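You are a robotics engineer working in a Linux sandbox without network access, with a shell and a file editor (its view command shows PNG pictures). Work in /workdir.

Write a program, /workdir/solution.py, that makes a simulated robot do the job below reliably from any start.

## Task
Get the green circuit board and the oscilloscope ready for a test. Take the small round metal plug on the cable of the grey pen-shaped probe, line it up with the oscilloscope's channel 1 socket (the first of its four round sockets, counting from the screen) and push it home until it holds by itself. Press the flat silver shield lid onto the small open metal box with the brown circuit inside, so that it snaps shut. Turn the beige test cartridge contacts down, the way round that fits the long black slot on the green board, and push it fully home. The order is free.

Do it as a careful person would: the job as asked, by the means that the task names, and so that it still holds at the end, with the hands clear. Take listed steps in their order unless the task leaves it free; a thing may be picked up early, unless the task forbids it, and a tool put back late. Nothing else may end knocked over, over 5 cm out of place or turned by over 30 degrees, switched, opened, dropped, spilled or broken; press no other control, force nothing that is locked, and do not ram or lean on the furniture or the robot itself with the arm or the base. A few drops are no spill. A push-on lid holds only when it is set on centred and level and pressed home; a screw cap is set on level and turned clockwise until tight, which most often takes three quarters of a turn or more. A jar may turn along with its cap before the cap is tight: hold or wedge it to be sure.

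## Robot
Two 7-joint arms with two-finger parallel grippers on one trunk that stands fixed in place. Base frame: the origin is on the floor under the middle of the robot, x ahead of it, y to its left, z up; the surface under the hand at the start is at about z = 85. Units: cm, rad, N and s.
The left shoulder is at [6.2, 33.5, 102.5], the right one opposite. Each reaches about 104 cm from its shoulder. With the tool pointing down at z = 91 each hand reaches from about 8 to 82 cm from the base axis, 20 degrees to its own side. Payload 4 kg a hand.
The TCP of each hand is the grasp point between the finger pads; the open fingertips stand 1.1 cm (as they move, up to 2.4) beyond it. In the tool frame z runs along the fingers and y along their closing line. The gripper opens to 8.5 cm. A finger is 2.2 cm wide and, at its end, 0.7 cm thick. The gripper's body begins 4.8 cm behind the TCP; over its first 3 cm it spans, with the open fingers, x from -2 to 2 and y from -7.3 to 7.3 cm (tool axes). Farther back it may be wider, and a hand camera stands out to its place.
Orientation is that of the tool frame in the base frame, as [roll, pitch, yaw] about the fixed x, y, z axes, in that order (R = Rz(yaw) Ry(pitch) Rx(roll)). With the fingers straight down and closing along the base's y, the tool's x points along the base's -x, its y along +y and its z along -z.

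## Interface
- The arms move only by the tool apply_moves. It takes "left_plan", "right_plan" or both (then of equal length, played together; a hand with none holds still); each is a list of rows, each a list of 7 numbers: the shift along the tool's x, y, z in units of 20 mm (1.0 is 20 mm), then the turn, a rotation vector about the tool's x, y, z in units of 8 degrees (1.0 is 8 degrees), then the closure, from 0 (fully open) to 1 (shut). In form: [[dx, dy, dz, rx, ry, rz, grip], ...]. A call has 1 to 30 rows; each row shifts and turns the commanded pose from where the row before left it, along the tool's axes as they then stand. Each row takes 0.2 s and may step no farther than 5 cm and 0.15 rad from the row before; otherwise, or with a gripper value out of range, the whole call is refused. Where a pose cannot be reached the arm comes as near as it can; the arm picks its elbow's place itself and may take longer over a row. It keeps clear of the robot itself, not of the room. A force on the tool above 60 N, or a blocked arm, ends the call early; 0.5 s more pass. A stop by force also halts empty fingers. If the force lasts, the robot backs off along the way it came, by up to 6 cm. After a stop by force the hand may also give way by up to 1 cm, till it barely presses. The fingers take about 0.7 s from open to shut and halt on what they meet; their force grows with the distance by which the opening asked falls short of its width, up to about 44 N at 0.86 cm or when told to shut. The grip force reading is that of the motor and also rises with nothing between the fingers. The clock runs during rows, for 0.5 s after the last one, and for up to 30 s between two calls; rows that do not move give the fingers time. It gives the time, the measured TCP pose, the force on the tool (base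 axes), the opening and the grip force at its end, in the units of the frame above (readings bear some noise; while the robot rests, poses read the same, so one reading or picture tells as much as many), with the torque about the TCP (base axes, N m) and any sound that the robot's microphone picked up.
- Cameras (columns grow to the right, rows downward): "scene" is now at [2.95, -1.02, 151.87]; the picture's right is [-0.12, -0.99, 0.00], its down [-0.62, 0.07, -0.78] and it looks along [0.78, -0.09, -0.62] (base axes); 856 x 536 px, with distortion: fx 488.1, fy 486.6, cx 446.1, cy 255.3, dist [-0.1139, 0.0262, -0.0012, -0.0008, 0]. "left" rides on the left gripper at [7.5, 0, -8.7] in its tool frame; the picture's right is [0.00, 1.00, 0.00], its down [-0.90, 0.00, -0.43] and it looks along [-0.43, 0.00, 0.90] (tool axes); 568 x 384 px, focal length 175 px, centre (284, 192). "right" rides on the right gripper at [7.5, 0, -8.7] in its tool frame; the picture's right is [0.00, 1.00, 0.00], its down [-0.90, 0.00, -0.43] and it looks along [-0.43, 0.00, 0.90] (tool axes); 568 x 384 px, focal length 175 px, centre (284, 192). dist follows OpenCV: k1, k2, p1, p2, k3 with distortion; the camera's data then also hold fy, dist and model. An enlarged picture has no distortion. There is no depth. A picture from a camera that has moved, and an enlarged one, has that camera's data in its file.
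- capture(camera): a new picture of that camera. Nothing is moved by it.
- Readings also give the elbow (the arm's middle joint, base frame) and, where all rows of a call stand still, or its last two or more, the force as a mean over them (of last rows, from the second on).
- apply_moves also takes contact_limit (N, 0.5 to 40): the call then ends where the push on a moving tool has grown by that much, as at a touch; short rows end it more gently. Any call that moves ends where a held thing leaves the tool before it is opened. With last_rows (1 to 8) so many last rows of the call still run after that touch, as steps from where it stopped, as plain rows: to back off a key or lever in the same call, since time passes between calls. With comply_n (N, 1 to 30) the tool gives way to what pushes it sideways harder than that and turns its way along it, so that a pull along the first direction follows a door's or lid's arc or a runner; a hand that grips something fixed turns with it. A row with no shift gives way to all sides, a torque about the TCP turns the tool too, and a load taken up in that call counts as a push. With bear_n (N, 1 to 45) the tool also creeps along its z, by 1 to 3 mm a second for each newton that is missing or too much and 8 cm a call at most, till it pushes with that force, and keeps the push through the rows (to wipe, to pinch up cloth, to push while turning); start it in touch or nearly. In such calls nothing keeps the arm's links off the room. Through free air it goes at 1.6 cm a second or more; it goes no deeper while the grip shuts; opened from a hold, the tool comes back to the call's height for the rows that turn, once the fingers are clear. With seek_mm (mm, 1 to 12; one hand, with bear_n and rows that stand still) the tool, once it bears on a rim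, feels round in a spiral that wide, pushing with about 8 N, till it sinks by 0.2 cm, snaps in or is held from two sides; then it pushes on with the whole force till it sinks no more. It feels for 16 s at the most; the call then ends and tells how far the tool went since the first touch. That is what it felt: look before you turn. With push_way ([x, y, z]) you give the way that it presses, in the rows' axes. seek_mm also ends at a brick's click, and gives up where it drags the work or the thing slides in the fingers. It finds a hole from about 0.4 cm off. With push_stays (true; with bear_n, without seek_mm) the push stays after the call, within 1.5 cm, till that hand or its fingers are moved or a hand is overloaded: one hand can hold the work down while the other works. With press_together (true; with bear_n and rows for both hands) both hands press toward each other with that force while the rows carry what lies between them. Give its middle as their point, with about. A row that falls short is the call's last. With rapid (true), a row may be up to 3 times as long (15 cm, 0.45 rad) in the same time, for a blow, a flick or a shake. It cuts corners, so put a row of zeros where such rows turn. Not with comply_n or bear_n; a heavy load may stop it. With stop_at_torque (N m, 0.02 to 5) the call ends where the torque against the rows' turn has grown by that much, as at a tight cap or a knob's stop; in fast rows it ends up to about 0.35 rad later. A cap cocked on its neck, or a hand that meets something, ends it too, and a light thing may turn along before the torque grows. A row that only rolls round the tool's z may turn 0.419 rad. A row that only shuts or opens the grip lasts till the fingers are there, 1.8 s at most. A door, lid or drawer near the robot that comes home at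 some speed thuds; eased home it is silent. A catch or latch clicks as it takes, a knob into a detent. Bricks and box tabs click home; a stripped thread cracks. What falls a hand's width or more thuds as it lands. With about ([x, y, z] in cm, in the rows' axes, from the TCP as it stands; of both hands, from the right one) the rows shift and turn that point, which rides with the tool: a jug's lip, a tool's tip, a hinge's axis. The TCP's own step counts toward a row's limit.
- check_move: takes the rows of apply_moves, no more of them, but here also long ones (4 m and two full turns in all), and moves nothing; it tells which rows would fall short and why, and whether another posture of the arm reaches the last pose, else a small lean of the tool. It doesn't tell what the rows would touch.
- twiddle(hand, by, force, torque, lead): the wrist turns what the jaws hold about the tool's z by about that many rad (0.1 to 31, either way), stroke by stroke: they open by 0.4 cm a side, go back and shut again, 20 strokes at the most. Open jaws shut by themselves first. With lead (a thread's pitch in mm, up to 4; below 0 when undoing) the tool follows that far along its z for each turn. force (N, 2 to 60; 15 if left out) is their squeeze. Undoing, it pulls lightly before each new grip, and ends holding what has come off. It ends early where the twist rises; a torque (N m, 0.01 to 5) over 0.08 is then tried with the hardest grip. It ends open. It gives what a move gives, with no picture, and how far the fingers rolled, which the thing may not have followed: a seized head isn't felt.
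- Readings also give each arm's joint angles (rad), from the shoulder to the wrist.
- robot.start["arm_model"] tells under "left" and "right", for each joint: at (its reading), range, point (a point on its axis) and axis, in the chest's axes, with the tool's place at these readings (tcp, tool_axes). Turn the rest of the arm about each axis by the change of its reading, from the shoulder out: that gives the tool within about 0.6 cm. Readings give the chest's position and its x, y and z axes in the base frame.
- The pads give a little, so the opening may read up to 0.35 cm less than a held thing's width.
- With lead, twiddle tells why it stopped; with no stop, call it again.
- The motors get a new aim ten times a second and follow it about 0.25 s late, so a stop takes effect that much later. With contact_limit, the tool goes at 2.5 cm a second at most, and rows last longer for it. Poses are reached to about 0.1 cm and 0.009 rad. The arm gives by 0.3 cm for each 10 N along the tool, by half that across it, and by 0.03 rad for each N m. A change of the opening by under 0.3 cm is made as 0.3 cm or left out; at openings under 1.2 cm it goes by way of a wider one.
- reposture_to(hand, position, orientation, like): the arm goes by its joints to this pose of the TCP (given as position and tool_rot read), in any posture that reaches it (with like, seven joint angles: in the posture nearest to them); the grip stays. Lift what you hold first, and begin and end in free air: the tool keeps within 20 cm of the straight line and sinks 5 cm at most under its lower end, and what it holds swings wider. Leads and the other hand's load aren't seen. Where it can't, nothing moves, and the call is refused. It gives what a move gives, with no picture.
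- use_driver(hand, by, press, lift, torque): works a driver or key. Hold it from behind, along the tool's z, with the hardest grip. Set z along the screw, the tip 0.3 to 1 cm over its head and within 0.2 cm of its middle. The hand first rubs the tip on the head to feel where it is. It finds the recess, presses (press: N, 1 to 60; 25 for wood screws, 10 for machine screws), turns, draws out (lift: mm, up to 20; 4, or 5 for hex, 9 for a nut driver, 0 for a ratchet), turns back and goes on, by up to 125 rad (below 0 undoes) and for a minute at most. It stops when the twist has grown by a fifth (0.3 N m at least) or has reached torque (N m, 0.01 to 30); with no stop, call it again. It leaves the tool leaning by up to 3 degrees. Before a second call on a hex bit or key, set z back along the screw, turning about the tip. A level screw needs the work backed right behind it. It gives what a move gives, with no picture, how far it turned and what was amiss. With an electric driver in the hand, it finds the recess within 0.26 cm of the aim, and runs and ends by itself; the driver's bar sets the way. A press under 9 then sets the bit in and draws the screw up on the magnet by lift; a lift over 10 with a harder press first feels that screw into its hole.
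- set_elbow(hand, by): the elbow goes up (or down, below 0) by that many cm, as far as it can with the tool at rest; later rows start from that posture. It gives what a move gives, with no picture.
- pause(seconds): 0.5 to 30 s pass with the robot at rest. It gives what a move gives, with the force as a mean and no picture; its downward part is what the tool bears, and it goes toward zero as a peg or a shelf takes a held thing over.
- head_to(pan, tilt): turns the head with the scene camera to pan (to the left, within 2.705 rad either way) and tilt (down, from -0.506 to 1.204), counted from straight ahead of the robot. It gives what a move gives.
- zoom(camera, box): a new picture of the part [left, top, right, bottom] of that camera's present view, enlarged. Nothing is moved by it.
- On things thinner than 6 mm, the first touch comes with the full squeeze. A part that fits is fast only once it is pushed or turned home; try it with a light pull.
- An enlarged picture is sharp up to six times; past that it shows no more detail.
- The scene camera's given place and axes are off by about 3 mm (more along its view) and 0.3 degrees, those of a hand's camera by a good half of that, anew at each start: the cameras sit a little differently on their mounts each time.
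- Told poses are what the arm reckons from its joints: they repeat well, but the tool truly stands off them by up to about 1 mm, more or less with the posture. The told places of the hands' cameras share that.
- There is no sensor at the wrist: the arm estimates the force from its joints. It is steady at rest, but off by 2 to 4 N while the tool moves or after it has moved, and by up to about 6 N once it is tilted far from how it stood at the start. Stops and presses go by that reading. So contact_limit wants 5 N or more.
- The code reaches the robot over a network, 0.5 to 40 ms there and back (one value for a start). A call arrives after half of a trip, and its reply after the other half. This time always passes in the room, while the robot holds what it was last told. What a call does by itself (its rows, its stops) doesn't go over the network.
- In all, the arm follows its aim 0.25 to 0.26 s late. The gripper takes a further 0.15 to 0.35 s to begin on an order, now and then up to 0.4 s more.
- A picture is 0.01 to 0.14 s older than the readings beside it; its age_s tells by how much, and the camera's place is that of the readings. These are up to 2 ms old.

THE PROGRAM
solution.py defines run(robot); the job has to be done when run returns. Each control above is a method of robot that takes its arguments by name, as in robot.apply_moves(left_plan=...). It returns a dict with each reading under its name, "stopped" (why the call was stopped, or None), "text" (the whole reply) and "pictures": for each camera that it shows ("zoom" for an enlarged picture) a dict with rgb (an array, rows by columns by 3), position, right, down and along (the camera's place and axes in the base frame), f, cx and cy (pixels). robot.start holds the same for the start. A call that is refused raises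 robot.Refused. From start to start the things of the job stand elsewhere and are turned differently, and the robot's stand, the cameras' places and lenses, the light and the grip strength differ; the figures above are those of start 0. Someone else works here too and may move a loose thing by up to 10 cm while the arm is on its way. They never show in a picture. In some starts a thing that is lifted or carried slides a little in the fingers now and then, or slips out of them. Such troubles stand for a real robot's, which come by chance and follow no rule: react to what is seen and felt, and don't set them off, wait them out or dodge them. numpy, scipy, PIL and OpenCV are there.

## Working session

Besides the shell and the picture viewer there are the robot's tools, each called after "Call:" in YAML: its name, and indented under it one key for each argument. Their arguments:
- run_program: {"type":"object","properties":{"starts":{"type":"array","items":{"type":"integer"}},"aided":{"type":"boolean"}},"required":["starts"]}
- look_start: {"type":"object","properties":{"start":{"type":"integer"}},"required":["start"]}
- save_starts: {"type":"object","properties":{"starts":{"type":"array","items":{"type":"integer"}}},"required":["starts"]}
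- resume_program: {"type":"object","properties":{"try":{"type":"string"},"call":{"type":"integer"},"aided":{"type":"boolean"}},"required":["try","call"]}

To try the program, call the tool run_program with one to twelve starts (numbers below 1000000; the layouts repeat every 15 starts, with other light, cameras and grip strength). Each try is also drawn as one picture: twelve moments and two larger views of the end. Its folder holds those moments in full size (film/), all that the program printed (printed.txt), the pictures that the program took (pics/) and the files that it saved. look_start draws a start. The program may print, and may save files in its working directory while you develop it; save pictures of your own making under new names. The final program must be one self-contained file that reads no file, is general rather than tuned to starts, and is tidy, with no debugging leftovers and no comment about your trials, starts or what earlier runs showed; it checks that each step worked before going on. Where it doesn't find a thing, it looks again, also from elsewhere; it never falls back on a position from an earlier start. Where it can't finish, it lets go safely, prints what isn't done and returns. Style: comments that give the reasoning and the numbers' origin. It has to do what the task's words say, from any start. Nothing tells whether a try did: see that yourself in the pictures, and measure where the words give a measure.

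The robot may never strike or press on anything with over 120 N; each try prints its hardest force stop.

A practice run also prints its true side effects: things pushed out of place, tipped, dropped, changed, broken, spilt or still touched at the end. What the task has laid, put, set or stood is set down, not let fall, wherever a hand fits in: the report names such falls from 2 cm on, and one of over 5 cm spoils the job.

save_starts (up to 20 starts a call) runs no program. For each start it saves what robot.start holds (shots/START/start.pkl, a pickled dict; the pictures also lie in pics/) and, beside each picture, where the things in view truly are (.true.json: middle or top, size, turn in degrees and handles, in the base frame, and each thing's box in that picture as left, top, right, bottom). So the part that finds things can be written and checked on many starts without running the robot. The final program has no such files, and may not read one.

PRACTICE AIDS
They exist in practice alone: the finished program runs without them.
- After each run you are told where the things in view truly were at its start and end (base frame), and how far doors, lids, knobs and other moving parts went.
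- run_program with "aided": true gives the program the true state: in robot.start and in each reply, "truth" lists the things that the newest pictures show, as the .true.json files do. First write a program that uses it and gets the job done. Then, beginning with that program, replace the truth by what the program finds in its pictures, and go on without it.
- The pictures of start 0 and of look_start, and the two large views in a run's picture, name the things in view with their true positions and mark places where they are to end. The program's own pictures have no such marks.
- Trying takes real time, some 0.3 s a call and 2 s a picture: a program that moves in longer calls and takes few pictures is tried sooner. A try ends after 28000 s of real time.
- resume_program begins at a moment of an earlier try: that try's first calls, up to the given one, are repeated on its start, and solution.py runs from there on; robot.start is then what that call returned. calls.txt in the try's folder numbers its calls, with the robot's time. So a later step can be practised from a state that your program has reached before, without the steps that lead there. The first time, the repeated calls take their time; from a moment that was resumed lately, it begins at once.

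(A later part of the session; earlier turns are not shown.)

Call:
run_program:
  starts: [75,76,77,78,79,80,81,82,83,84,85,88]

```text
start 75: the program ran to its end; ended at 235 s after 172 calls; force stops 0; side effects: none; picture: runs/026_start75/film.png
truly, at the start (base frame, cm): probe plug middle [71.3, -54.0, 85.7], turned -90.0 degrees; oscilloscope middle [96.7, 7.8, 94.3], turned -90.0 degrees; modulator box middle [64.5, 37.0, 86.4], turned -173.0 degrees; circuit board middle [57.8, 4.2, 86.3], turned -84.0 degrees; scrap tin middle [48.5, -14.0, 87.0], turned -90.0 degrees; board power switch middle [47.0, 10.9, 87.3], slid to 0.0 (shut 0.0, open 0.5)
truly, at the end (base frame, cm): probe plug middle [89.1, 5.8, 88.3], turned -90.0 degrees; oscilloscope middle [97.1, 7.9, 94.3], turned -88.0 degrees; modulator box middle [58.5, 32.6, 86.4], turned -172.0 degrees; circuit board middle [57.8, 4.2, 86.3], turned -84.0 degrees; frequency button middle [91.0, 21.9, 98.4], slid to -0.0 (shut 0.0, open 0.2); peak volts button middle [91.0, 21.9, 96.4], slid to -0.0 (shut 0.0, open 0.2); trace up button middle [91.0, 21.9, 94.4], slid to -0.0 (shut 0.0, open 0.2); auto button middle [91.8, -2.4, 99.2], slid to -0.0 (shut 0.0, open 0.2); volts knob middle [91.1, 1.0, 94.0], turned to 0.0 degrees (shut 0.0, open 270.0); run stop button middle [91.9, -5.8, 99.2], slid to -0.0 (shut 0.0, open 0.2); timebase knob middle [91.2, -2.8, 94.0], turned to 0.0 degrees (shut 0.0, open 270.0); oscilloscope power button middle [91.1, 20.6, 88.0], slid to -0.0 (shut 0.0, open 0.2); test cartridge middle [51.4, 2.8, 89.9], turned -84.0 degrees; spent carbon filter middle [95.3, 34.2, 102.4], turned -90.0 degrees; trigger level knob middle [91.4, -6.3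, 94.0], turned to 135.0 degrees (shut 0.0, open 270.0); wire middle [61.7, 18.6, 85.4]
truly, parts that move: board power switch slides from 0 (shut) to 5 (open) mm: 0 at the start, 0 to 0 on the way, 0 at the end; output button slides from 0 (shut) to 2 (open) mm: -0 at the start, -0 to -0 on the way, -0 at the end; channel switch slides from 0 (shut) to 4 (open) mm: -0 at the start, -0 to -0 on the way, 0 at the end; oscilloscope power button slides from 0 (shut) to 2 (open) mm: -0 at the start, -0 to -0 on the way, -0 at the end; voltage dial turns from 0 (shut) to 270 (open) degrees: 0 at the start, 0 to 0 on the way, 0 at the end; extractor switch turns from 0 (shut) to 24 (open) degrees: -0 at the start, -0 to -0 on the way, -0 at the end; reset button slides from 0 (shut) to 2 (open) mm: -0 at the start, -0 to -0 on the way, -0 at the end; volts knob turns from 0 (shut) to 270 (open) degrees: 0 at the start, 0 to 0 on the way, 0 at the end
234.9 #172 All three steps are done.

start 76: the program ran to its end; ended at 222 s after 156 calls; force stops 0; side effects: none; picture: runs/026_start76/film.png
truly, at the start (base frame, cm): probe plug middle [71.3, -54.0, 85.7], turned -90.0 degrees; oscilloscope middle [96.7, 7.8, 94.3], turned -90.0 degrees; modulator box middle [52.3, 31.7, 86.4], turned 60.0 degrees; circuit board middle [66.7, 5.6, 86.3], turned -90.0 degrees; scrap tin middle [48.5, -14.0, 87.0], turned -90.0 degrees; board power switch middle [56.6, 13.3, 87.3], slid to 0.0 (shut 0.0, open 0.5)
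truly, at the end (base frame, cm): probe plug middle [88.8, 5.8, 88.3], turned -90.0 degrees; oscilloscope middle [96.9, 7.8, 94.3], turned -89.0 degrees; modulator box middle [52.2, 31.7, 86.4], turned 60.0 degrees; circuit board middle [66.7, 5.6, 86.3], turned -90.0 degrees; frequency button middle [91.1, 22.0, 98.4], slid to -0.0 (shut 0.0, open 0.2); peak volts button middle [91.1, 22.0, 96.4], slid to -0.0 (shut 0.0, open 0.2); trace up button middle [91.1, 22.0, 94.4], slid to -0.0 (shut 0.0, open 0.2); test cartridge middle [60.2, 4.8, 89.9], turned -90.0 degrees; auto button middle [91.5, -2.3, 99.2], slid to -0.0 (shut 0.0, open 0.2); trace down button middle [91.1, 22.0, 92.4], slid to -0.0 (shut 0.0, open 0.2); volts knob middle [90.8, 1.1, 94.0], turned to -0.0 degrees (shut 0.0, open 270.0); run stop button middle [91.5, -5.7, 99.2], slid to -0.0 (shut 0.0, open 0.2); timebase knob middle [90.9, -2.7, 94.0], turned to -0.0 degrees (shut 0.0, open 270.0); oscilloscope power button middle [91.2, 20.6, 88.0], slid to -0.0 (shut 0.0, open 0.2); wire middle [72.0, 19.5, 85.4]; wire middle [71.4, 19.7, 85.4]
truly, parts that move: board power switch slides from 0 (shut) to 5 (open) mm: 0 at the start, 0 to 0 on the way, 0 at the end; channel switch slides from 0 (shut) to 4 (open) mm: 0 at the start, 0 to 0 on the way, 0 at the end; frequency button slides from 0 (shut) to 2 (open) mm: -0 at the start, -0 to -0 on the way, -0 at the end; output button slides from 0 (shut) to 2 (open) mm: -0 at the start, -0 to -0 on the way, -0 at the end; oscilloscope power button slides from 0 (shut) to 2 (open) mm: -0 at the start, -0 to -0 on the way, -0 at the end; voltage dial turns from 0 (shut) to 270 (open) degrees: 0 at the start, 0 to 0 on the way, 0 at the end; extractor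 switch turns from 0 (shut) to 24 (open) degrees: -0 at the start, -0 to -0 on the way, -0 at the end; reset button slides from 0 (shut) to 2 (open) mm: -0 at the start, -0 to -0 on the way, -0 at the end
221.8 #156 All three steps are done.

start 77: the program ran to its end; ended at 224 s after 160 calls; force stops 0; side effects: none; picture: runs/026_start77/film.png
truly, at the start (base frame, cm): probe plug middle [71.3, -59.0, 85.7], turned -90.0 degrees; oscilloscope middle [96.7, 2.8, 94.3], turned -90.0 degrees; modulator box middle [63.5, 29.4, 86.4], turned -178.0 degrees; circuit board middle [66.7, 0.6, 86.3], turned -90.0 degrees; scrap tin middle [48.5, -19.0, 87.0], turned -90.0 degrees
truly, at the end (base frame, cm): probe plug middle [88.8, 0.8, 88.3], turned -90.0 degrees; oscilloscope middle [96.8, 2.9, 94.3], turned -89.0 degrees; modulator box middle [63.6, 29.4, 86.4], turned -178.0 degrees; circuit board middle [66.7, 0.5, 86.3], turned -90.0 degrees; frequency button middle [91.1, 17.0, 98.4], slid to -0.0 (shut 0.0, open 0.2); peak volts button middle [91.1, 17.0, 96.4], slid to -0.0 (shut 0.0, open 0.2); trace up button middle [91.1, 17.0, 94.4], slid to -0.0 (shut 0.0, open 0.2); test cartridge middle [60.2, -0.3, 89.9], turned -90.0 degrees; auto button middle [91.4, -7.3, 99.2], slid to -0.0 (shut 0.0, open 0.2); trace down button middle [91.1, 17.0, 92.4], slid to -0.0 (shut 0.0, open 0.2); volts knob middle [90.8, -3.9, 94.0], turned to 0.0 degrees (shut 0.0, open 270.0); run stop button middle [91.4, -10.7, 99.2], slid to -0.0 (shut 0.0, open 0.2); timebase knob middle [90.8, -7.7, 94.0], turned to 0.0 degrees (shut 0.0, open 270.0); oscilloscope power button middle [91.1, 15.6, 88.0], slid to -0.0 (shut 0.0, open 0.2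); wire middle [72.0, 14.5, 85.4]; trigger level knob middle [90.9, -11.2, 94.0], turned to 135.0 degrees (shut 0.0, open 270.0)
truly, parts that move: output button slides from 0 (shut) to 2 (open) mm: -0 at the start, -0 to -0 on the way, -0 at the end; channel switch slides from 0 (shut) to 4 (open) mm: 0 at the start, 0 to 0 on the way, 0 at the end; voltage dial turns from 0 (shut) to 270 (open) degrees: 0 at the start, 0 to 0 on the way, 0 at the end; extractor switch turns from 0 (shut) to 24 (open) degrees: -0 at the start, -0 to -0 on the way, -0 at the end; eraser start button slides from 0 (shut) to 2 (open) mm: -0 at the start, -0 to -0 on the way, -0 at the end; timebase knob turns from 0 (shut) to 270 (open) degrees: 0 at the start, 0 to 0 on the way, 0 at the end; reset button slides from 0 (shut) to 2 (open) mm: -0 at the start, -0 to -0 on the way, -0 at the end; board power switch slides from 0 (shut) to 5 (open) mm: 0 at the start, 0 to 0 on the way, 0 at the end
224.2 #160 All three steps are done.

start 78: the program ran to its end; ended at 230 s after 160 calls; force stops 0; side effects: none; picture: runs/026_start78/film.png
truly, at the start (base frame, cm): probe plug middle [71.3, -54.0, 85.7], turned -90.0 degrees; oscilloscope middle [96.7, 7.8, 94.3], turned -90.0 degrees; modulator box middle [48.9, 9.5, 86.4], turned 100.0 degrees; circuit board middle [66.7, 5.6, 86.3], turned -90.0 degrees; scrap tin middle [48.5, -14.0, 87.0], turned -90.0 degrees; reset button middle [56.5, -1.7, 86.7], slid to -0.0 (shut 0.0, open 0.2); board power switch middle [56.6, 13.3, 87.3], slid to 0.0 (shut 0.0, open 0.5); pulled capacitor middle [56.0, 19.9, 85.5], turned -56.0 degrees; pulled capacitor middle [57.1, 17.3, 85.5], turned 129.0 degrees
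truly, at the end (base frame, cm): probe plug middle [88.8, 5.8, 88.3], turned -90.0 degrees; oscilloscope middle [96.8, 7.8, 94.3], turned -90.0 degrees; modulator box middle [48.8, 9.5, 86.4], turned 100.0 degrees; circuit board middle [66.7, 5.6, 86.3], turned -90.0 degrees; frequency button middle [91.1, 22.0, 98.4], slid to -0.0 (shut 0.0, open 0.2); peak volts button middle [91.1, 22.0, 96.4], slid to -0.0 (shut 0.0, open 0.2); trace up button middle [91.1, 22.0, 94.4], slid to -0.0 (shut 0.0, open 0.2); test cartridge middle [60.2, 4.8, 89.9], turned -90.0 degrees; auto button middle [91.3, -2.3, 99.2], slid to -0.0 (shut 0.0, open 0.2); trace down button middle [91.1, 22.0, 92.4], slid to -0.0 (shut 0.0, open 0.2); volts knob middle [90.7, 1.1, 94.0], turned to 0.0 degrees (shut 0.0, open 270.0); run stop button middle [91.3, -5.7, 99.2], slid to -0.0 (shut 0.0, open 0.2); timebase knob middle [90.7, -2.7, 94.0], turned to 0.0 degrees (shut 0.0, open 270.0); oscilloscope power button middle [91.1, 20.6, 88.0], slid to -0.0 (shut 0.0, open 0.2); wire middle [72.0, 19.5, 85.4]; wire middle [71.4, 19.7, 85.4]
truly, parts that move: reset button slides from 0 (shut) to 2 (open) mm: -0 at the start, -0 to -0 on the way, -0 at the end; board power switch slides from 0 (shut) to 5 (open) mm: 0 at the start, 0 to 0 on the way, 0 at the end; frequency button slides from 0 (shut) to 2 (open) mm: -0 at the start, -0 to -0 on the way, -0 at the end; output button slides from 0 (shut) to 2 (open) mm: -0 at the start, -0 to -0 on the way, -0 at the end; oscilloscope power button slides from 0 (shut) to 2 (open) mm: -0 at the start, -0 to -0 on the way, -0 at the end; channel switch slides from 0 (shut) to 4 (open) mm: 0 at the start, 0 to 0 on the way, 0 at the end; voltage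 dial turns from 0 (shut) to 270 (open) degrees: 0 at the start, 0 to 0 on the way, 0 at the end; extractor switch turns from 0 (shut) to 24 (open) degrees: -0 at the start, -0 to -0 on the way, -0 at the end
230.3 #160 All three steps are done.

start 79: the program ran to its end; ended at 363 s after 244 calls; force stops 0; side effects: old cap was pushed out of place; old cap was pushed out of place; picture: runs/026_start79/film.png
truly, at the start (base frame, cm): probe plug middle [71.3, -54.0, 85.7], turned -90.0 degrees; oscilloscope middle [96.7, 7.8, 94.3], turned -90.0 degrees; modulator box middle [47.4, 6.1, 86.4], turned 178.0 degrees; circuit board middle [75.7, 7.9, 86.3], turned 6.0 degrees; scrap tin middle [48.5, -14.0, 87.0], turned -90.0 degrees; power connector middle [54.7, 14.6, 86.2], turned -161.0 degrees
truly, at the end (base frame, cm): probe plug middle [88.8, 5.9, 88.3], turned -90.0 degrees; oscilloscope middle [96.8, 7.8, 94.3], turned -90.0 degrees; modulator box middle [47.6, 6.0, 86.4], turned 178.0 degrees; circuit board middle [75.6, 5.2, 86.3], turned 6.0 degrees; frequency button middle [91.1, 22.0, 98.4], slid to -0.0 (shut 0.0, open 0.2); peak volts button middle [91.1, 22.0, 96.4], slid to -0.0 (shut 0.0, open 0.2); test cartridge middle [77.1, -1.4, 89.9], turned 6.0 degrees; trace up button middle [91.1, 22.0, 94.4], slid to -0.0 (shut 0.0, open 0.2); auto button middle [91.3, -2.3, 99.2], slid to -0.0 (shut 0.0, open 0.2); volts knob middle [90.7, 1.1, 94.0], turned to 0.0 degrees (shut 0.0, open 270.0); trace down button middle [91.1, 22.0, 92.4], slid to -0.0 (shut 0.0, open 0.2); run stop button middle [91.3, -5.7, 99.2], slid to -0.0 (shut 0.0, open 0.2); timebase knob middle [90.7, -2.7, 94.0], turned to 0.0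 degrees (shut 0.0, open 270.0); wire middle [61.5, 10.0, 85.5]; wire middle [61.5, 10.6, 85.4]; wire middle [61.3, 10.2, 85.4]
truly, parts that move: output button slides from 0 (shut) to 2 (open) mm: -0 at the start, -0 to -0 on the way, -0 at the end; extractor switch turns from 0 (shut) to 24 (open) degrees: -0 at the start, -0 to -0 on the way, -0 at the end; voltage dial turns from 0 (shut) to 270 (open) degrees: 0 at the start, 0 to 0 on the way, 0 at the end; volts knob turns from 0 (shut) to 270 (open) degrees: 0 at the start, 0 to 0 on the way, 0 at the end; channel switch slides from 0 (shut) to 4 (open) mm: -0 at the start, -0 to -0 on the way, 0 at the end; timebase knob turns from 0 (shut) to 270 (open) degrees: 0 at the start, 0 to 0 on the way, 0 at the end; auto button slides from 0 (shut) to 2 (open) mm: -0 at the start, -0 to -0 on the way, -0 at the end; trigger level knob turns from 0 (shut) to 270 (open) degrees: 135 at the start, 135 to 135 on the way, 135 at the end
 51.3 #35 Trouble: stopped in row 12 (left hand): the held thing left the tool; the commanded pose is now the measured one.
129.9 #90 Trouble: the lid did not snap home.
311.3 #207 Trouble: the plug did not snap home.
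362.9 #244 All three steps are done.

start 80: the program ran to its end; ended at 222 s after 158 calls; force stops 0; side effects: none; picture: runs/026_start80/film.png
truly, at the start (base frame, cm): probe plug middle [71.3, -59.0, 85.7], turned -90.0 degrees; oscilloscope middle [96.7, 2.8, 94.3], turned -90.0 degrees; modulator box middle [64.0, 28.6, 86.4], turned 46.0 degrees; circuit board middle [66.7, 0.6, 86.3], turned -90.0 degrees; scrap tin middle [48.5, -19.0, 87.0], turned -90.0 degrees
truly, at the end (base frame, cm): probe plug middle [88.7, 0.8, 88.3], turned -90.0 degrees; oscilloscope middle [96.9, 2.9, 94.3], turned -89.0 degrees; modulator box middle [64.0, 28.6, 86.4], turned 46.0 degrees; circuit board middle [66.7, 0.6, 86.3], turned -90.0 degrees; frequency button middle [91.1, 17.0, 98.4], slid to -0.0 (shut 0.0, open 0.2); peak volts button middle [91.1, 17.0, 96.4], slid to -0.0 (shut 0.0, open 0.2); trace up button middle [91.1, 17.0, 94.4], slid to -0.0 (shut 0.0, open 0.2); auto button middle [91.5, -7.3, 99.2], slid to -0.0 (shut 0.0, open 0.2); test cartridge middle [60.2, -0.2, 89.9], turned -90.0 degrees; volts knob middle [90.8, -3.9, 94.0], turned to 0.0 degrees (shut 0.0, open 270.0); trace down button middle [91.1, 17.0, 92.4], slid to -0.0 (shut 0.0, open 0.2); run stop button middle [91.5, -10.7, 99.2], slid to -0.0 (shut 0.0, open 0.2); timebase knob middle [90.9, -7.7, 94.0], turned to 0.0 degrees (shut 0.0, open 270.0); oscilloscope power button middle [91.1, 15.6, 88.0], slid to -0.0 (shut 0.0, open 0.2); trigger level knob middle [90.9, -11.2, 94.0], turned to 135.0 degrees (shut 0.0, open 270.0); wire middle [72.0, 14.5, 85.4]
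truly, parts that move: output button slides from 0 (shut) to 2 (open) mm: -0 at the start, -0 to -0 on the way, -0 at the end; channel switch slides from 0 (shut) to 4 (open) mm: 0 at the start, 0 to 0 on the way, 0 at the end; voltage dial turns from 0 (shut) to 270 (open) degrees: 0 at the start, 0 to 0 on the way, 0 at the end; extractor switch turns from 0 (shut) to 24 (open) degrees: -0 at the start, -0 to -0 on the way, -0 at the end; timebase knob turns from 0 (shut) to 270 (open) degrees: 0 at the start, 0 to 0 on the way, 0 at the end; reset button slides from 0 (shut) to 2 (open) mm: -0 at the start, -0 to -0 on the way, -0 at the end; board power switch slides from 0 (shut) to 5 (open) mm: 0 at the start, 0 to 0 on the way, 0 at the end; volts knob turns from 0 (shut) to 270 (open) degrees: 0 at the start, 0 to 0 on the way, 0 at the end
222.1 #158 All three steps are done.

start 81: the program ran to its end; ended at 224 s after 159 calls; force stops 0; side effects: none; picture: runs/026_start81/film.png
truly, at the start (base frame, cm): probe plug middle [71.3, -54.0, 85.7], turned -90.0 degrees; oscilloscope middle [96.7, 7.8, 94.3], turned -90.0 degrees; modulator box middle [63.5, 26.3, 86.4], turned 177.0 degrees; circuit board middle [66.7, 5.6, 86.3], turned -90.0 degrees; scrap tin middle [48.5, -14.0, 87.0], turned -90.0 degrees; reset button middle [56.5, -1.7, 86.7], slid to -0.0 (shut 0.0, open 0.2); board power switch middle [56.6, 13.3, 87.3], slid to 0.0 (shut 0.0, open 0.5); pulled capacitor middle [56.0, 19.9, 85.5], turned -56.0 degrees
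truly, at the end (base frame, cm): probe plug middle [88.9, 5.8, 88.2], turned -90.0 degrees; oscilloscope middle [96.9, 7.8, 94.3], turned -89.0 degrees; modulator box middle [63.5, 26.3, 86.4], turned 177.0 degrees; circuit board middle [66.7, 5.6, 86.3], turned -90.0 degrees; frequency button middle [91.1, 22.0, 98.4], slid to -0.0 (shut 0.0, open 0.2); peak volts button middle [91.1, 22.0, 96.4], slid to -0.0 (shut 0.0, open 0.2); trace up button middle [91.1, 22.0, 94.4], slid to -0.0 (shut 0.0, open 0.2); test cartridge middle [60.2, 4.8, 89.9], turned -90.0 degrees; auto button middle [91.5, -2.3, 99.2], slid to -0.0 (shut 0.0, open 0.2); volts knob middle [90.9, 1.1, 94.0], turned to 0.0 degrees (shut 0.0, open 270.0); trace down button middle [91.1, 22.0, 92.4], slid to -0.0 (shut 0.0, open 0.2); run stop button middle [91.5, -5.7, 99.2], slid to -0.0 (shut 0.0, open 0.2); timebase knob middle [90.9, -2.7, 94.0], turned to 0.0 degrees (shut 0.0, open 270.0); oscilloscope power button middle [91.2, 20.6, 88.0], slid to -0.0 (shut 0.0, open 0.2); wire middle [72.0, 19.5, 85.4]; wire middle [71.4, 19.7, 85.4]
truly, parts that move: reset button slides from 0 (shut) to 2 (open) mm: -0 at the start, -0 to -0 on the way, -0 at the end; board power switch slides from 0 (shut) to 5 (open) mm: 0 at the start, 0 to 0 on the way, 0 at the end; frequency button slides from 0 (shut) to 2 (open) mm: -0 at the start, -0 to -0 on the way, -0 at the end; peak volts button slides from 0 (shut) to 2 (open) mm: -0 at the start, -0 to -0 on the way, -0 at the end; output button slides from 0 (shut) to 2 (open) mm: -0 at the start, -0 to -0 on the way, -0 at the end; channel switch slides from 0 (shut) to 4 (open) mm: 0 at the start, 0 to 0 on the way, 0 at the end; oscilloscope power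 button slides from 0 (shut) to 2 (open) mm: -0 at the start, -0 to -0 on the way, -0 at the end; voltage dial turns from 0 (shut) to 270 (open) degrees: 0 at the start, 0 to 0 on the way, 0 at the end
223.9 #159 All three steps are done.

start 82: the program ran to its end; ended at 225 s after 162 calls; force stops 0; side effects: none; picture: runs/026_start82/film.png
truly, at the start (base frame, cm): probe plug middle [71.3, -54.0, 85.7], turned -90.0 degrees; oscilloscope middle [96.7, 7.8, 94.3], turned -90.0 degrees; modulator box middle [51.4, 37.1, 86.4], turned -51.0 degrees; circuit board middle [66.7, 5.6, 86.3], turned -90.0 degrees; scrap tin middle [48.5, -14.0, 87.0], turned -90.0 degrees; reset button middle [56.5, -1.7, 86.7], slid to -0.0 (shut 0.0, open 0.2)
truly, at the end (base frame, cm): probe plug middle [88.8, 5.8, 88.3], turned -89.0 degrees; oscilloscope middle [96.8, 7.8, 94.3], turned -89.0 degrees; modulator box middle [51.4, 37.1, 86.4], turned -51.0 degrees; circuit board middle [66.7, 5.6, 86.3], turned -90.0 degrees; frequency button middle [91.1, 22.0, 98.4], slid to -0.0 (shut 0.0, open 0.2); peak volts button middle [91.1, 22.0, 96.4], slid to -0.0 (shut 0.0, open 0.2); trace up button middle [91.1, 22.0, 94.4], slid to -0.0 (shut 0.0, open 0.2); test cartridge middle [60.2, 4.8, 89.9], turned -90.0 degrees; auto button middle [91.3, -2.3, 99.2], slid to -0.0 (shut 0.0, open 0.2); volts knob middle [90.7, 1.1, 94.0], turned to 0.0 degrees (shut 0.0, open 270.0); trace down button middle [91.1, 22.0, 92.4], slid to -0.0 (shut 0.0, open 0.2); run stop button middle [91.3, -5.7, 99.2], slid to -0.0 (shut 0.0, open 0.2); timebase knob middle [90.7, -2.7, 94.0], turned to 0.0 degrees (shut 0.0, open 270.0); oscilloscope power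 button middle [91.1, 20.6, 88.0], slid to -0.0 (shut 0.0, open 0.2); wire middle [72.0, 19.6, 85.4]; wire middle [71.4, 19.7, 85.4]
truly, parts that move: reset button slides from 0 (shut) to 2 (open) mm: -0 at the start, -0 to -0 on the way, -0 at the end; board power switch slides from 0 (shut) to 5 (open) mm: 0 at the start, 0 to 0 on the way, 0 at the end; channel switch slides from 0 (shut) to 4 (open) mm: 0 at the start, 0 to 0 on the way, 0 at the end; output button slides from 0 (shut) to 2 (open) mm: -0 at the start, -0 to -0 on the way, -0 at the end; oscilloscope power button slides from 0 (shut) to 2 (open) mm: -0 at the start, -0 to -0 on the way, -0 at the end; voltage dial turns from 0 (shut) to 270 (open) degrees: 0 at the start, 0 to 0 on the way, 0 at the end; extractor switch turns from 0 (shut) to 24 (open) degrees: -0 at the start, -0 to -0 on the way, -0 at the end; volts knob turns from 0 (shut) to 270 (open) degrees: 0 at the start, 0 to 0 on the way, 0 at the end
225.0 #162 All three steps are done.

start 83: the program ran to its end; ended at 230 s after 159 calls; force stops 0; side effects: none; picture: runs/026_start83/film.png
truly, at the start (base frame, cm): probe plug middle [71.3, -64.0, 85.7], turned -90.0 degrees; oscilloscope middle [96.6, -2.2, 94.3], turned -90.0 degrees; modulator box middle [47.7, 23.2, 86.4], turned 67.0 degrees; circuit board middle [66.7, -4.4, 86.3], turned -90.0 degrees; scrap tin middle [48.5, -24.0, 87.0], turned -90.0 degrees
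truly, at the end (base frame, cm): probe plug middle [89.1, -4.2, 88.4], turned -90.0 degrees; oscilloscope middle [97.1, -2.1, 94.3], turned -88.0 degrees; modulator box middle [47.8, 23.1, 86.4], turned 67.0 degrees; circuit board middle [66.7, -4.4, 86.3], turned -90.0 degrees; frequency button middle [91.0, 11.9, 98.4], slid to -0.0 (shut 0.0, open 0.2); peak volts button middle [91.0, 11.9, 96.4], slid to -0.0 (shut 0.0, open 0.2); trace up button middle [91.0, 11.9, 94.4], slid to -0.0 (shut 0.0, open 0.2); auto button middle [91.9, -12.4, 99.2], slid to -0.0 (shut 0.0, open 0.2); trace down button middle [91.0, 11.9, 92.4], slid to -0.0 (shut 0.0, open 0.2); test cartridge middle [60.2, -5.2, 89.9], turned -90.0 degrees; volts knob middle [91.2, -9.0, 94.0], turned to 0.0 degrees (shut 0.0, open 270.0); run stop button middle [92.0, -15.8, 99.2], slid to -0.0 (shut 0.0, open 0.2); timebase knob middle [91.3, -12.8, 94.0], turned to 0.0 degrees (shut 0.0, open 270.0); oscilloscope power button middle [91.1, 10.5, 88.0], slid to -0.0 (shut 0.0, open 0.2); trigger level knob middle [91.4, -16.3, 94.0], turned to 135.0 degrees (shut 0.0, open 270.0); wire middle [72.0, 9.5, 85.4]
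truly, parts that move: channel switch slides from 0 (shut) to 4 (open) mm: 0 at the start, 0 to 0 on the way, 0 at the end; voltage dial turns from 0 (shut) to 270 (open) degrees: 0 at the start, 0 to 0 on the way, 0 at the end; extractor switch turns from 0 (shut) to 24 (open) degrees: -0 at the start, -0 to -0 on the way, -0 at the end; output button slides from 0 (shut) to 2 (open) mm: -0 at the start, -0 to -0 on the way, -0 at the end; volts knob turns from 0 (shut) to 270 (open) degrees: 0 at the start, 0 to 0 on the way, 0 at the end; timebase knob turns from 0 (shut) to 270 (open) degrees: 0 at the start, 0 to 0 on the way, 0 at the end; reset button slides from 0 (shut) to 2 (open) mm: -0 at the start, -0 to -0 on the way, -0 at the end; board power switch slides from 0 (shut) to 5 (open) mm: 0 at the start, 0 to 0 on the way, 0 at the end
230.2 #159 All three steps are done.

start 84: the program ran to its end; ended at 226 s after 158 calls; force stops 0; side effects: none; picture: runs/026_start84/film.png
truly, at the start (base frame, cm): probe plug middle [71.3, -54.0, 85.7], turned -90.0 degrees; oscilloscope middle [96.7, 7.8, 94.3], turned -90.0 degrees; modulator box middle [65.1, 37.3, 86.4], turned -142.0 degrees; circuit board middle [66.7, 5.6, 86.3], turned -90.0 degrees; scrap tin middle [48.5, -14.0, 87.0], turned -90.0 degrees; reset button middle [56.5, -1.7, 86.7], slid to -0.0 (shut 0.0, open 0.2); board power switch middle [56.6, 13.3, 87.3], slid to 0.0 (shut 0.0, open 0.5)
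truly, at the end (base frame, cm): probe plug middle [88.8, 5.9, 88.3], turned -90.0 degrees; oscilloscope middle [96.8, 7.8, 94.3], turned -90.0 degrees; modulator box middle [65.2, 37.3, 86.4], turned -142.0 degrees; circuit board middle [66.7, 5.6, 86.3], turned -90.0 degrees; frequency button middle [91.1, 22.0, 98.4], slid to -0.0 (shut 0.0, open 0.2); peak volts button middle [91.1, 22.0, 96.4], slid to -0.0 (shut 0.0, open 0.2); trace up button middle [91.1, 22.0, 94.4], slid to -0.0 (shut 0.0, open 0.2); auto button middle [91.3, -2.3, 99.2], slid to -0.0 (shut 0.0, open 0.2); test cartridge middle [60.2, 4.8, 89.9], turned -90.0 degrees; volts knob middle [90.7, 1.1, 94.0], turned to 0.0 degrees (shut 0.0, open 270.0); trace down button middle [91.1, 22.0, 92.4], slid to -0.0 (shut 0.0, open 0.2); run stop button middle [91.3, -5.7, 99.2], slid to -0.0 (shut 0.0, open 0.2); timebase knob middle [90.7, -2.7, 94.0], turned to 0.0 degrees (shut 0.0, open 270.0); oscilloscope power button middle [91.2, 20.6, 88.0], slid to -0.0 (shut 0.0, open 0.2); wire middle [72.0, 19.5, 85.4]; wire middle [71.4, 19.7, 85.4]
truly, parts that move: reset button slides from 0 (shut) to 2 (open) mm: -0 at the start, -0 to -0 on the way, -0 at the end; board power switch slides from 0 (shut) to 5 (open) mm: 0 at the start, 0 to 0 on the way, 0 at the end; output button slides from 0 (shut) to 2 (open) mm: -0 at the start, -0 to -0 on the way, -0 at the end; channel switch slides from 0 (shut) to 4 (open) mm: 0 at the start, 0 to 0 on the way, 0 at the end; oscilloscope power button slides from 0 (shut) to 2 (open) mm: -0 at the start, -0 to -0 on the way, -0 at the end; voltage dial turns from 0 (shut) to 270 (open) degrees: 0 at the start, 0 to 0 on the way, 0 at the end; extractor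 switch turns from 0 (shut) to 24 (open) degrees: -0 at the start, -0 to -0 on the way, -0 at the end; volts knob turns from 0 (shut) to 270 (open) degrees: 0 at the start, 0 to 0 on the way, 0 at the end
225.9 #158 All three steps are done.

start 85: the program ran to its end; ended at 525 s after 354 calls; force stops 0; side effects: old cap was pushed out of place; picture: runs/026_start85/film.png
truly, at the start (base frame, cm): probe plug middle [71.3, -49.0, 85.7], turned -90.0 degrees; oscilloscope middle [96.7, 12.8, 94.3], turned -90.0 degrees; modulator box middle [63.7, 36.0, 86.4], turned 104.0 degrees; circuit board middle [66.7, 10.6, 86.3], turned -90.0 degrees; scrap tin middle [48.5, -9.0, 87.0], turned -90.0 degrees; board power switch middle [56.6, 18.3, 87.3], slid to 0.0 (shut 0.0, open 0.5)
truly, at the end (base frame, cm): probe plug middle [88.7, 10.8, 88.3], turned -90.0 degrees; oscilloscope middle [96.8, 12.8, 94.3], turned -90.0 degrees; modulator box middle [63.7, 36.0, 86.4], turned 104.0 degrees; circuit board middle [66.7, 10.6, 86.3], turned -90.0 degrees; frequency button middle [91.1, 27.0, 98.4], slid to -0.0 (shut 0.0, open 0.2); peak volts button middle [91.1, 27.0, 96.4], slid to -0.0 (shut 0.0, open 0.2); test cartridge middle [60.2, 9.8, 89.9], turned -90.0 degrees; trace up button middle [91.1, 27.0, 94.4], slid to -0.0 (shut 0.0, open 0.2); auto button middle [91.3, 2.7, 99.2], slid to -0.0 (shut 0.0, open 0.2); volts knob middle [90.7, 6.1, 94.0], turned to 0.0 degrees (shut 0.0, open 270.0); trace down button middle [91.1, 27.0, 92.4], slid to -0.0 (shut 0.0, open 0.2); run stop button middle [91.3, -0.7, 99.2], slid to -0.0 (shut 0.0, open 0.2); timebase knob middle [90.7, 2.3, 94.0], turned to 0.0 degrees (shut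 0.0, open 270.0); oscilloscope power button middle [91.1, 25.6, 88.0], slid to -0.0 (shut 0.0, open 0.2); board power switch middle [56.6, 18.3, 87.3], slid to 0.0 (shut 0.0, open 0.5); wire middle [72.0, 24.5, 85.4]
truly, parts that move: board power switch slides from 0 (shut) to 5 (open) mm: 0 at the start, 0 to 0 on the way, 0 at the end; output button slides from 0 (shut) to 2 (open) mm: -0 at the start, -0 to -0 on the way, -0 at the end; channel switch slides from 0 (shut) to 4 (open) mm: 0 at the start, 0 to 0 on the way, 0 at the end; oscilloscope power button slides from 0 (shut) to 2 (open) mm: -0 at the start, -0 to -0 on the way, -0 at the end; voltage dial turns from 0 (shut) to 270 (open) degrees: 0 at the start, 0 to 0 on the way, 0 at the end; extractor switch turns from 0 (shut) to 24 (open) degrees: -0 at the start, -0 to -0 on the way, -0 at the end; reset button slides from 0 (shut) to 2 (open) mm: -0 at the start, -0 to -0 on the way, -0 at the end; auto button slides from 0 (shut) to 2 (open) mm: -0 at the start, -0 to -0 on the way, -0 at the end
 53.7 #40 Trouble: stopped in row 7 (left hand): the held thing left the tool; the commanded pose is now the measured one.
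106.7 #75 Trouble: stopped in row 14 (left hand): the held thing left the tool; the commanded pose is now the measured one.
159.7 #110 Trouble: the left hand missed the lid.
189.2 #127 Trouble: the left hand missed the lid.
218.5 #144 Trouble: the left hand missed the lid.
247.8 #161 Trouble: the left hand missed the lid.
277.0 #178 Trouble: the left hand missed the lid.
305.9 #195 Trouble: the left hand missed the lid.
444.0 #301 Trouble: the plug is nowhere to be seen.
524.9 #354 Not done: shutting the lid.

start 88: the program ran to its end; ended at 232 s after 163 calls; force stops 0; side effects: none; picture: runs/026_start88/film.png
truly, at the start (base frame, cm): probe plug middle [71.3, -54.0, 85.7], turned -90.0 degrees; oscilloscope middle [96.6, 7.8, 94.3], turned -90.0 degrees; modulator box middle [59.2, 32.5, 86.4], turned -175.0 degrees; circuit board middle [71.4, 6.0, 86.3], turned 2.0 degrees; scrap tin middle [48.5, -14.0, 87.0], turned -90.0 degrees; power connector middle [51.0, 14.4, 86.2], turned -166.0 degrees; board power switch middle [63.9, -4.3, 87.3], slid to 0.0 (shut 0.0, open 0.5)
truly, at the end (base frame, cm): probe plug middle [88.8, 5.9, 88.3], turned -91.0 degrees; oscilloscope middle [96.8, 7.9, 94.3], turned -89.0 degrees; modulator box middle [59.2, 32.4, 86.4], turned -175.0 degrees; circuit board middle [71.5, 6.0, 86.3], turned 2.0 degrees; frequency button middle [91.1, 22.0, 98.4], slid to -0.0 (shut 0.0, open 0.2); test cartridge middle [72.5, -0.5, 89.9], turned 2.0 degrees; peak volts button middle [91.1, 22.0, 96.4], slid to -0.0 (shut 0.0, open 0.2); trace up button middle [91.1, 22.0, 94.4], slid to -0.0 (shut 0.0, open 0.2); auto button middle [91.3, -2.3, 99.2], slid to -0.0 (shut 0.0, open 0.2); volts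 knob middle [90.7, 1.1, 94.0], turned to -0.0 degrees (shut 0.0, open 270.0); trace down button middle [91.1, 22.0, 92.4], slid to -0.0 (shut 0.0, open 0.2); run stop button middle [91.4, -5.7, 99.2], slid to -0.0 (shut 0.0, open 0.2); board power switch middle [64.2, -4.4, 87.3], slid to -0.0 (shut 0.0, open 0.5); timebase knob middle [90.8, -2.7, 94.0], turned to -0.0 degrees (shut 0.0, open 270.0); oscilloscope power button middle [91.2, 20.6, 88.0], slid to -0.0 (shut 0.0, open 0.2); wire middle [57.3, 10.3, 85.4]
truly, parts that move: board power switch slides from 0 (shut) to 5 (open) mm: 0 at the start, 0 to 0 on the way, -0 at the end; output button slides from 0 (shut) to 2 (open) mm: -0 at the start, -0 to -0 on the way, -0 at the end; extractor switch turns from 0 (shut) to 24 (open) degrees: -0 at the start, -0 to -0 on the way, -0 at the end; oscilloscope power button slides from 0 (shut) to 2 (open) mm: -0 at the start, -0 to -0 on the way, -0 at the end; voltage dial turns from 0 (shut) to 270 (open) degrees: 0 at the start, 0 to 0 on the way, 0 at the end; channel switch slides from 0 (shut) to 4 (open) mm: 0 at the start, 0 to 0 on the way, 0 at the end; volts knob turns from 0 (shut) to 270 (open) degrees: 0 at the start, 0 to 0 on the way, -0 at the end; timebase knob turns from 0 (shut) to 270 (open) degrees: 0 at the start, 0 to 0 on the way, -0 at the end
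232.2 #163 All three steps are done.
```

```bash
cd /workdir; grep -h "most turned" runs/026*/log.txt | cut -c7-; for s in 79 85; do echo == $s; grep -v "push d" runs/026_start$s/log.txt | cut -c1-170 | sed -n 3,44p; done
```

```text
most turned shoulder left 89 [-32.  49. -49. 116. -47.  41. 124.]
most turned shoulder right 135 [  78.   26.   63.  134. -176.   17.  148.]
most turned shoulder left 51 [  41.   33.   68.   81.  -30.   86. -124.]
most turned shoulder right 120 [  73.   21.   60.  131. -168.    8.  145.]
most turned shoulder left 82 [-53.  47. -69. 107. -24.  57.  96.]
most turned shoulder right 6 [ -5. -11.  34.  96.   4.  83.   9.]
most turned shoulder left 82 [-54.  47. -69. 107. -24.  57.  96.]
most turned shoulder right 123 [  70.   21.   57.  132. -177.   11.  154.]
most turned shoulder left 192 [-166.  -60. -139.   38.  -78.   55.   59.]
most turned shoulder right 181 [  74.   22.   59.  132. -175.   10.  151.]
most turned shoulder left 53 [  28.   50.   70.   52.  -47.  101. -116.]
most turned shoulder right 125 [ 74.  50.  69.  87. -46.  37.  -1.]
most turned shoulder left 3 [ 25. -18.  52.  96.  15.  85.  -4.]
most turned shoulder right 123 [  76.   23.   61.  131. -170.   10.  145.]
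most turned shoulder left 51 [ 35.  30.  67.  84. -28.  84.  -8.]
most turned shoulder right 125 [  72.   21.   59.  131. -171.    8.  148.]
most turned shoulder left 82 [-54.  49. -71. 107. -22.  56.  94.]
most turned shoulder right 122 [ 72.  45.  66.  93. -46.  31.   6.]
most turned shoulder left 82 [-52.  44. -64. 107. -29.  59. 101.]
most turned shoulder right 122 [  72.   20.   58.  130. -167.    6.  145.]
most turned shoulder left 97 [ 53.  51.  86.  89. -51.  87. -56.]
most turned shoulder right 318 [  86.   33.   68.  132. -174.   15.  138.]
most turned shoulder left 74 [-32.  49. -50. 117. -47.  40. 122.]
most turned shoulder right 127 [  74.   23.   60.  133. -176.   14.  152.]
== 79
 25.6 locate lid head [72.1 37.7 85.6 90.   1. ] [0.99]
 32.9 locate lid v3 [72.5 37.5 85.6 90.   1. ] [1.]
 32.9 measure lid v4 [72.47 37.51 85.58 90.2   0.  ] match [1.  0.8]
 35.4 measure lid v5 [72.47 37.5  85.6  90.23  0.  ] match [1.]
 40.8   call 29 STOP stopped in row 11 (left hand): the force on the tool changed by as much as was asked; the  []
 43.9 seize lid call 31 opening 7.36 grip 38.0 F [0. 1. 0.] tcp z 86.81 in tool [-0.04 -0.02  1.21]
 46.1 grip left lid v6 [-0.   -0.01  0.02] [ 0.05 -0.14  0.21] match 0.92 4 open 7.36
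 46.1 locate box head [47.1   6.7  87.39 -2.    1.  ] [0.83]
 51.3   call 35 STOP stopped in row 12 (left hand): the held thing left the tool; the commanded pose is now the []
 51.3 #35 Trouble: stopped in row 12 (left hand): the held thing left the tool; the commanded pose is now the measured one.
 69.7 locate lid head [52.45 19.26 86.7  20.    1.  ] [0.98 0.98 0.98]
 78.1 locate lid v7 [53.45 19.26 86.7  18.    1.  ] [0.92 0.99 0.96]
 78.1 measure lid v8 [53.54 19.13 85.82 18.1   5.35] match [1. 1. 1. 1.]
 86.0 locate lid v9 [53.54 19.23 85.6  18.    1.  ] [0.98 0.97 0.92]
 86.0 measure lid v10 [53.51 19.25 85.79 17.9   5.18] match [1. 1. 1. 1.]
 90.2 measure lid v11 [53.53 19.23 85.81 18.09  5.1 ] match [1. 1. 1. 1.]
 96.4   call 66 STOP stopped in row 10 (left hand): the force on the tool changed by as much as was asked; the  []
 99.4 seize lid call 68 opening 7.36 grip 38.7 F [ 0.3 -0.5  0.9] tcp z 86.90 in tool [0.06 0.05 1.1 ]
101.7 grip left lid v12 [-0.04 -0.01 -0.06] [ 0.39 -0.67 -0.43] match 0.80 4 open 7.36
103.4 locate box v13 [47.5   6.4  87.39 -2.    1.  ] [0.89]
103.4 measure box v14 [47.46  6.4  87.41 -2.21  0.  ] match [0.91]
105.4 grip left lid v15 [-0.03  0.01  0.05] [-0.17 -0.36 -0.1 ] match 0.78 71 open 7.36
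116.6 lined up lid call 79 [ 0.   -0.02  0.37 -0.11 -0.19  0.27] twist -59 strain 0.34 lean 1 q7 35
123.2   call 84   ['heard: snap']
125.4   call 86   ['heard: pop']
129.9 #90 Trouble: the lid did not snap home.
132.3 locate box v16 [47.56  6.4  87.39 -2.    1.  ] [0.88]
132.3 measure box v17 [47.56  6.41 87.41 -2.3   0.  ] match [0.91]
134.3 SLID left lid v18 [-0.03 -0.02 -0.25] [-0.41 -0.84  0.71] match 0.70 71 open 7.36
144.3 lined up lid call 99 [ 0.    0.01  0.34  0.16  0.15 -0.07] twist -59 strain 0.34 lean 2 q7 35
148.2   call 102   ['heard: snap']
151.8 DONE lid call 106 by sight moved [ 0.01 -0.03  0.01  0.14  0.44  0.35] match 0.83 at [47.64  6.33 87.6 ]
151.8 locate socket head [89.6   6.3  88.25  0.    1.  ] [0.84]
154.8 locate cartridge head [87.5 49.3 85.9  0.   1. ] [0.9]
162.5 locate cartridge v20 [87.8 49.1 85.9  0.   1. ] [0.93]
162.5 measure cartridge v21 [87.78 49.02 85.91  0.25  0.  ] match [0.92]
164.8 measure cartridge v22 [87.8  49.01 85.89  0.22  0.  ] match [0.99]
170.2   call 118 STOP stopped in row 9 (left hand): the force on the tool changed by as much as was asked; the c []
172.9 seize cartridge call 120 opening 7.2 grip 38.7 F [-0.6  0.2 -2.1] tcp z 87.20 in tool [-0.41 -0.    1.3 ]
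175.3 grip left cartridge v23 [-0.02 -0.01 -0.05] [-0.13  0.89  0.1 ] match 0.90 4 open 7.2
175.3 locate slot head [76.6   1.7  87.17 96.    1.  ] [0.88]
187.9 SLID left cartridge v24 [-0.15  0.    0.31] [ 0.19  2.74 -0.22] match 0.90 4 open 7.2
== 85
 27.8 locate lid head [71.  41.9 85.6 90.   1. ] [0.99]
 34.9 locate lid v4 [72.5 42.5 85.6 90.   1. ] [1.]
 34.9 measure lid v5 [72.52 42.49 85.58 90.11  0.  ] match [1.   0.79]
 37.4 measure lid v6 [72.51 42.48 85.59 90.11  0.  ] match [1.]
 42.6   call 31 STOP stopped in row 10 (left hand): the force on the tool changed by as much as was asked; the  []
 45.0 seize lid call 33 opening 7.36 grip 33.4 F [ 0.5 -1.3  1.1] tcp z 86.83 in tool [-0.02  0.04  1.24]
 47.3 grip left lid v7 [-0. -0.  0.] [-0.18  0.05  0.09] match 0.95 4 open 7.36
 47.3 locate box head [ 62.7   35.8   87.39 -78.     1.  ] [0.86]
 51.7 locate box v8 [ 64.    36.    87.39 -74.     1.  ] [0.89]
 51.7 measure box v9 [ 63.99  36.08  87.42 -76.07   0.  ] match [0.91]
 53.7   call 40 STOP stopped in row 7 (left hand): the held thing left the tool; the commanded pose is now the  []
 53.7 #40 Trouble: stopped in row 7 (left hand): the held thing left the tool; the commanded pose is now the measured one.
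 71.8 locate lid head [ 58.44  34.33  87.8  164.     1.  ] [0.67 0.68 0.7 ]
 81.3 locate lid v10 [ 60.34  35.03  87.8  106.     1.  ] [0.8  0.94 0.97]
 86.1 locate lid v11 [ 60.44  35.13  86.7  106.     1.  ] [0.85 0.88 0.86]
 86.1 measure lid v12 [ 60.26  35.06  86.82 105.05  28.34] match [0.99 0.99 0.99 0.99]
 91.3 measure lid v13 [ 60.34  35.06  86.89 104.8   28.36] match [0.95 0.95 0.95 0.95]
101.1 seize lid call 72 opening 7.36 grip 33.2 F [ 0.6 -0.2 -1.3] tcp z 88.01 in tool [0.04 0.   1.3 ]
102.2 LAY DOWN lid
106.7   call 75 STOP stopped in row 14 (left hand): the held thing left the tool; the commanded pose is now the []
106.7 #75 Trouble: stopped in row 14 (left hand): the held thing left the tool; the commanded pose is now the measured one.
124.7 locate lid head [ 50.6   25.44  86.7  180.     1.  ] [0.99 0.99 0.98]
133.5 locate lid v14 [52.5  26.14 85.6   0.    1.  ] [0.99 0.97 0.91]
139.8 locate lid v15 [52.5  26.04 85.6   0.    1.  ] [0.99 0.98 0.92]
139.8 measure lid v16 [52.46 26.07 85.55 -0.35  0.  ] match [1. 1. 1. 1.]
147.6 locate lid v17 [52.46 26.17 85.6   0.    1.  ] [0.99 0.97 0.9 ]
147.6 measure lid v18 [52.49 26.16 85.58 -0.46  0.  ] match [1. 1. 1. 1.]
151.8 measure lid v19 [52.48 26.12 85.59 -0.4   0.  ] match [1. 1. 1. 1.]
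157.2   call 108 STOP stopped in row 7 (left hand): the force on the tool changed by as much as was asked; the c []
159.7 seize lid call 110 opening 6.59 grip 1.1 F [ 0.9 -0.2  3.3] tcp z 87.41 in tool [-0.    0.07  1.82]
159.7 #110 Trouble: the left hand missed the lid.
168.9 locate lid v20 [52.38 26.12 85.6  -2.    1.  ] [0.99 0.98 0.91]
168.9 measure lid v21 [52.32 26.07 85.58 -0.65  0.  ] match [1. 1. 1. 1.]
176.9 locate lid v22 [52.32 26.07 85.6   0.    1.  ] [1.   0.96 0.9 ]
176.9 measure lid v23 [52.37 26.15 85.61 -0.73  0.  ] match [1. 1. 1. 1.]
181.1 measure lid v24 [52.34 26.13 85.57 -0.69  0.  ] match [1. 1. 1. 1.]
186.7   call 125 STOP stopped in row 8 (left hand): the force on the tool changed by as much as was asked; the c []
189.2 seize lid call 127 opening 6.64 grip 0.9 F [ 0.3 -1.1  2.7] tcp z 87.34 in tool [ 0.01 -0.02  1.77]
189.2 #127 Trouble: the left hand missed the lid.
198.4 locate lid v25 [52.34 26.13 85.6  -2.    1.  ] [0.99 0.98 0.91]
198.4 measure lid v26 [52.32 26.07 85.54 -0.69  0.  ] match [1. 1. 1. 1.]
206.2 locate lid v27 [52.32 26.07 85.6  -2.    1.  ] [0.99 0.96 0.9 ]
```

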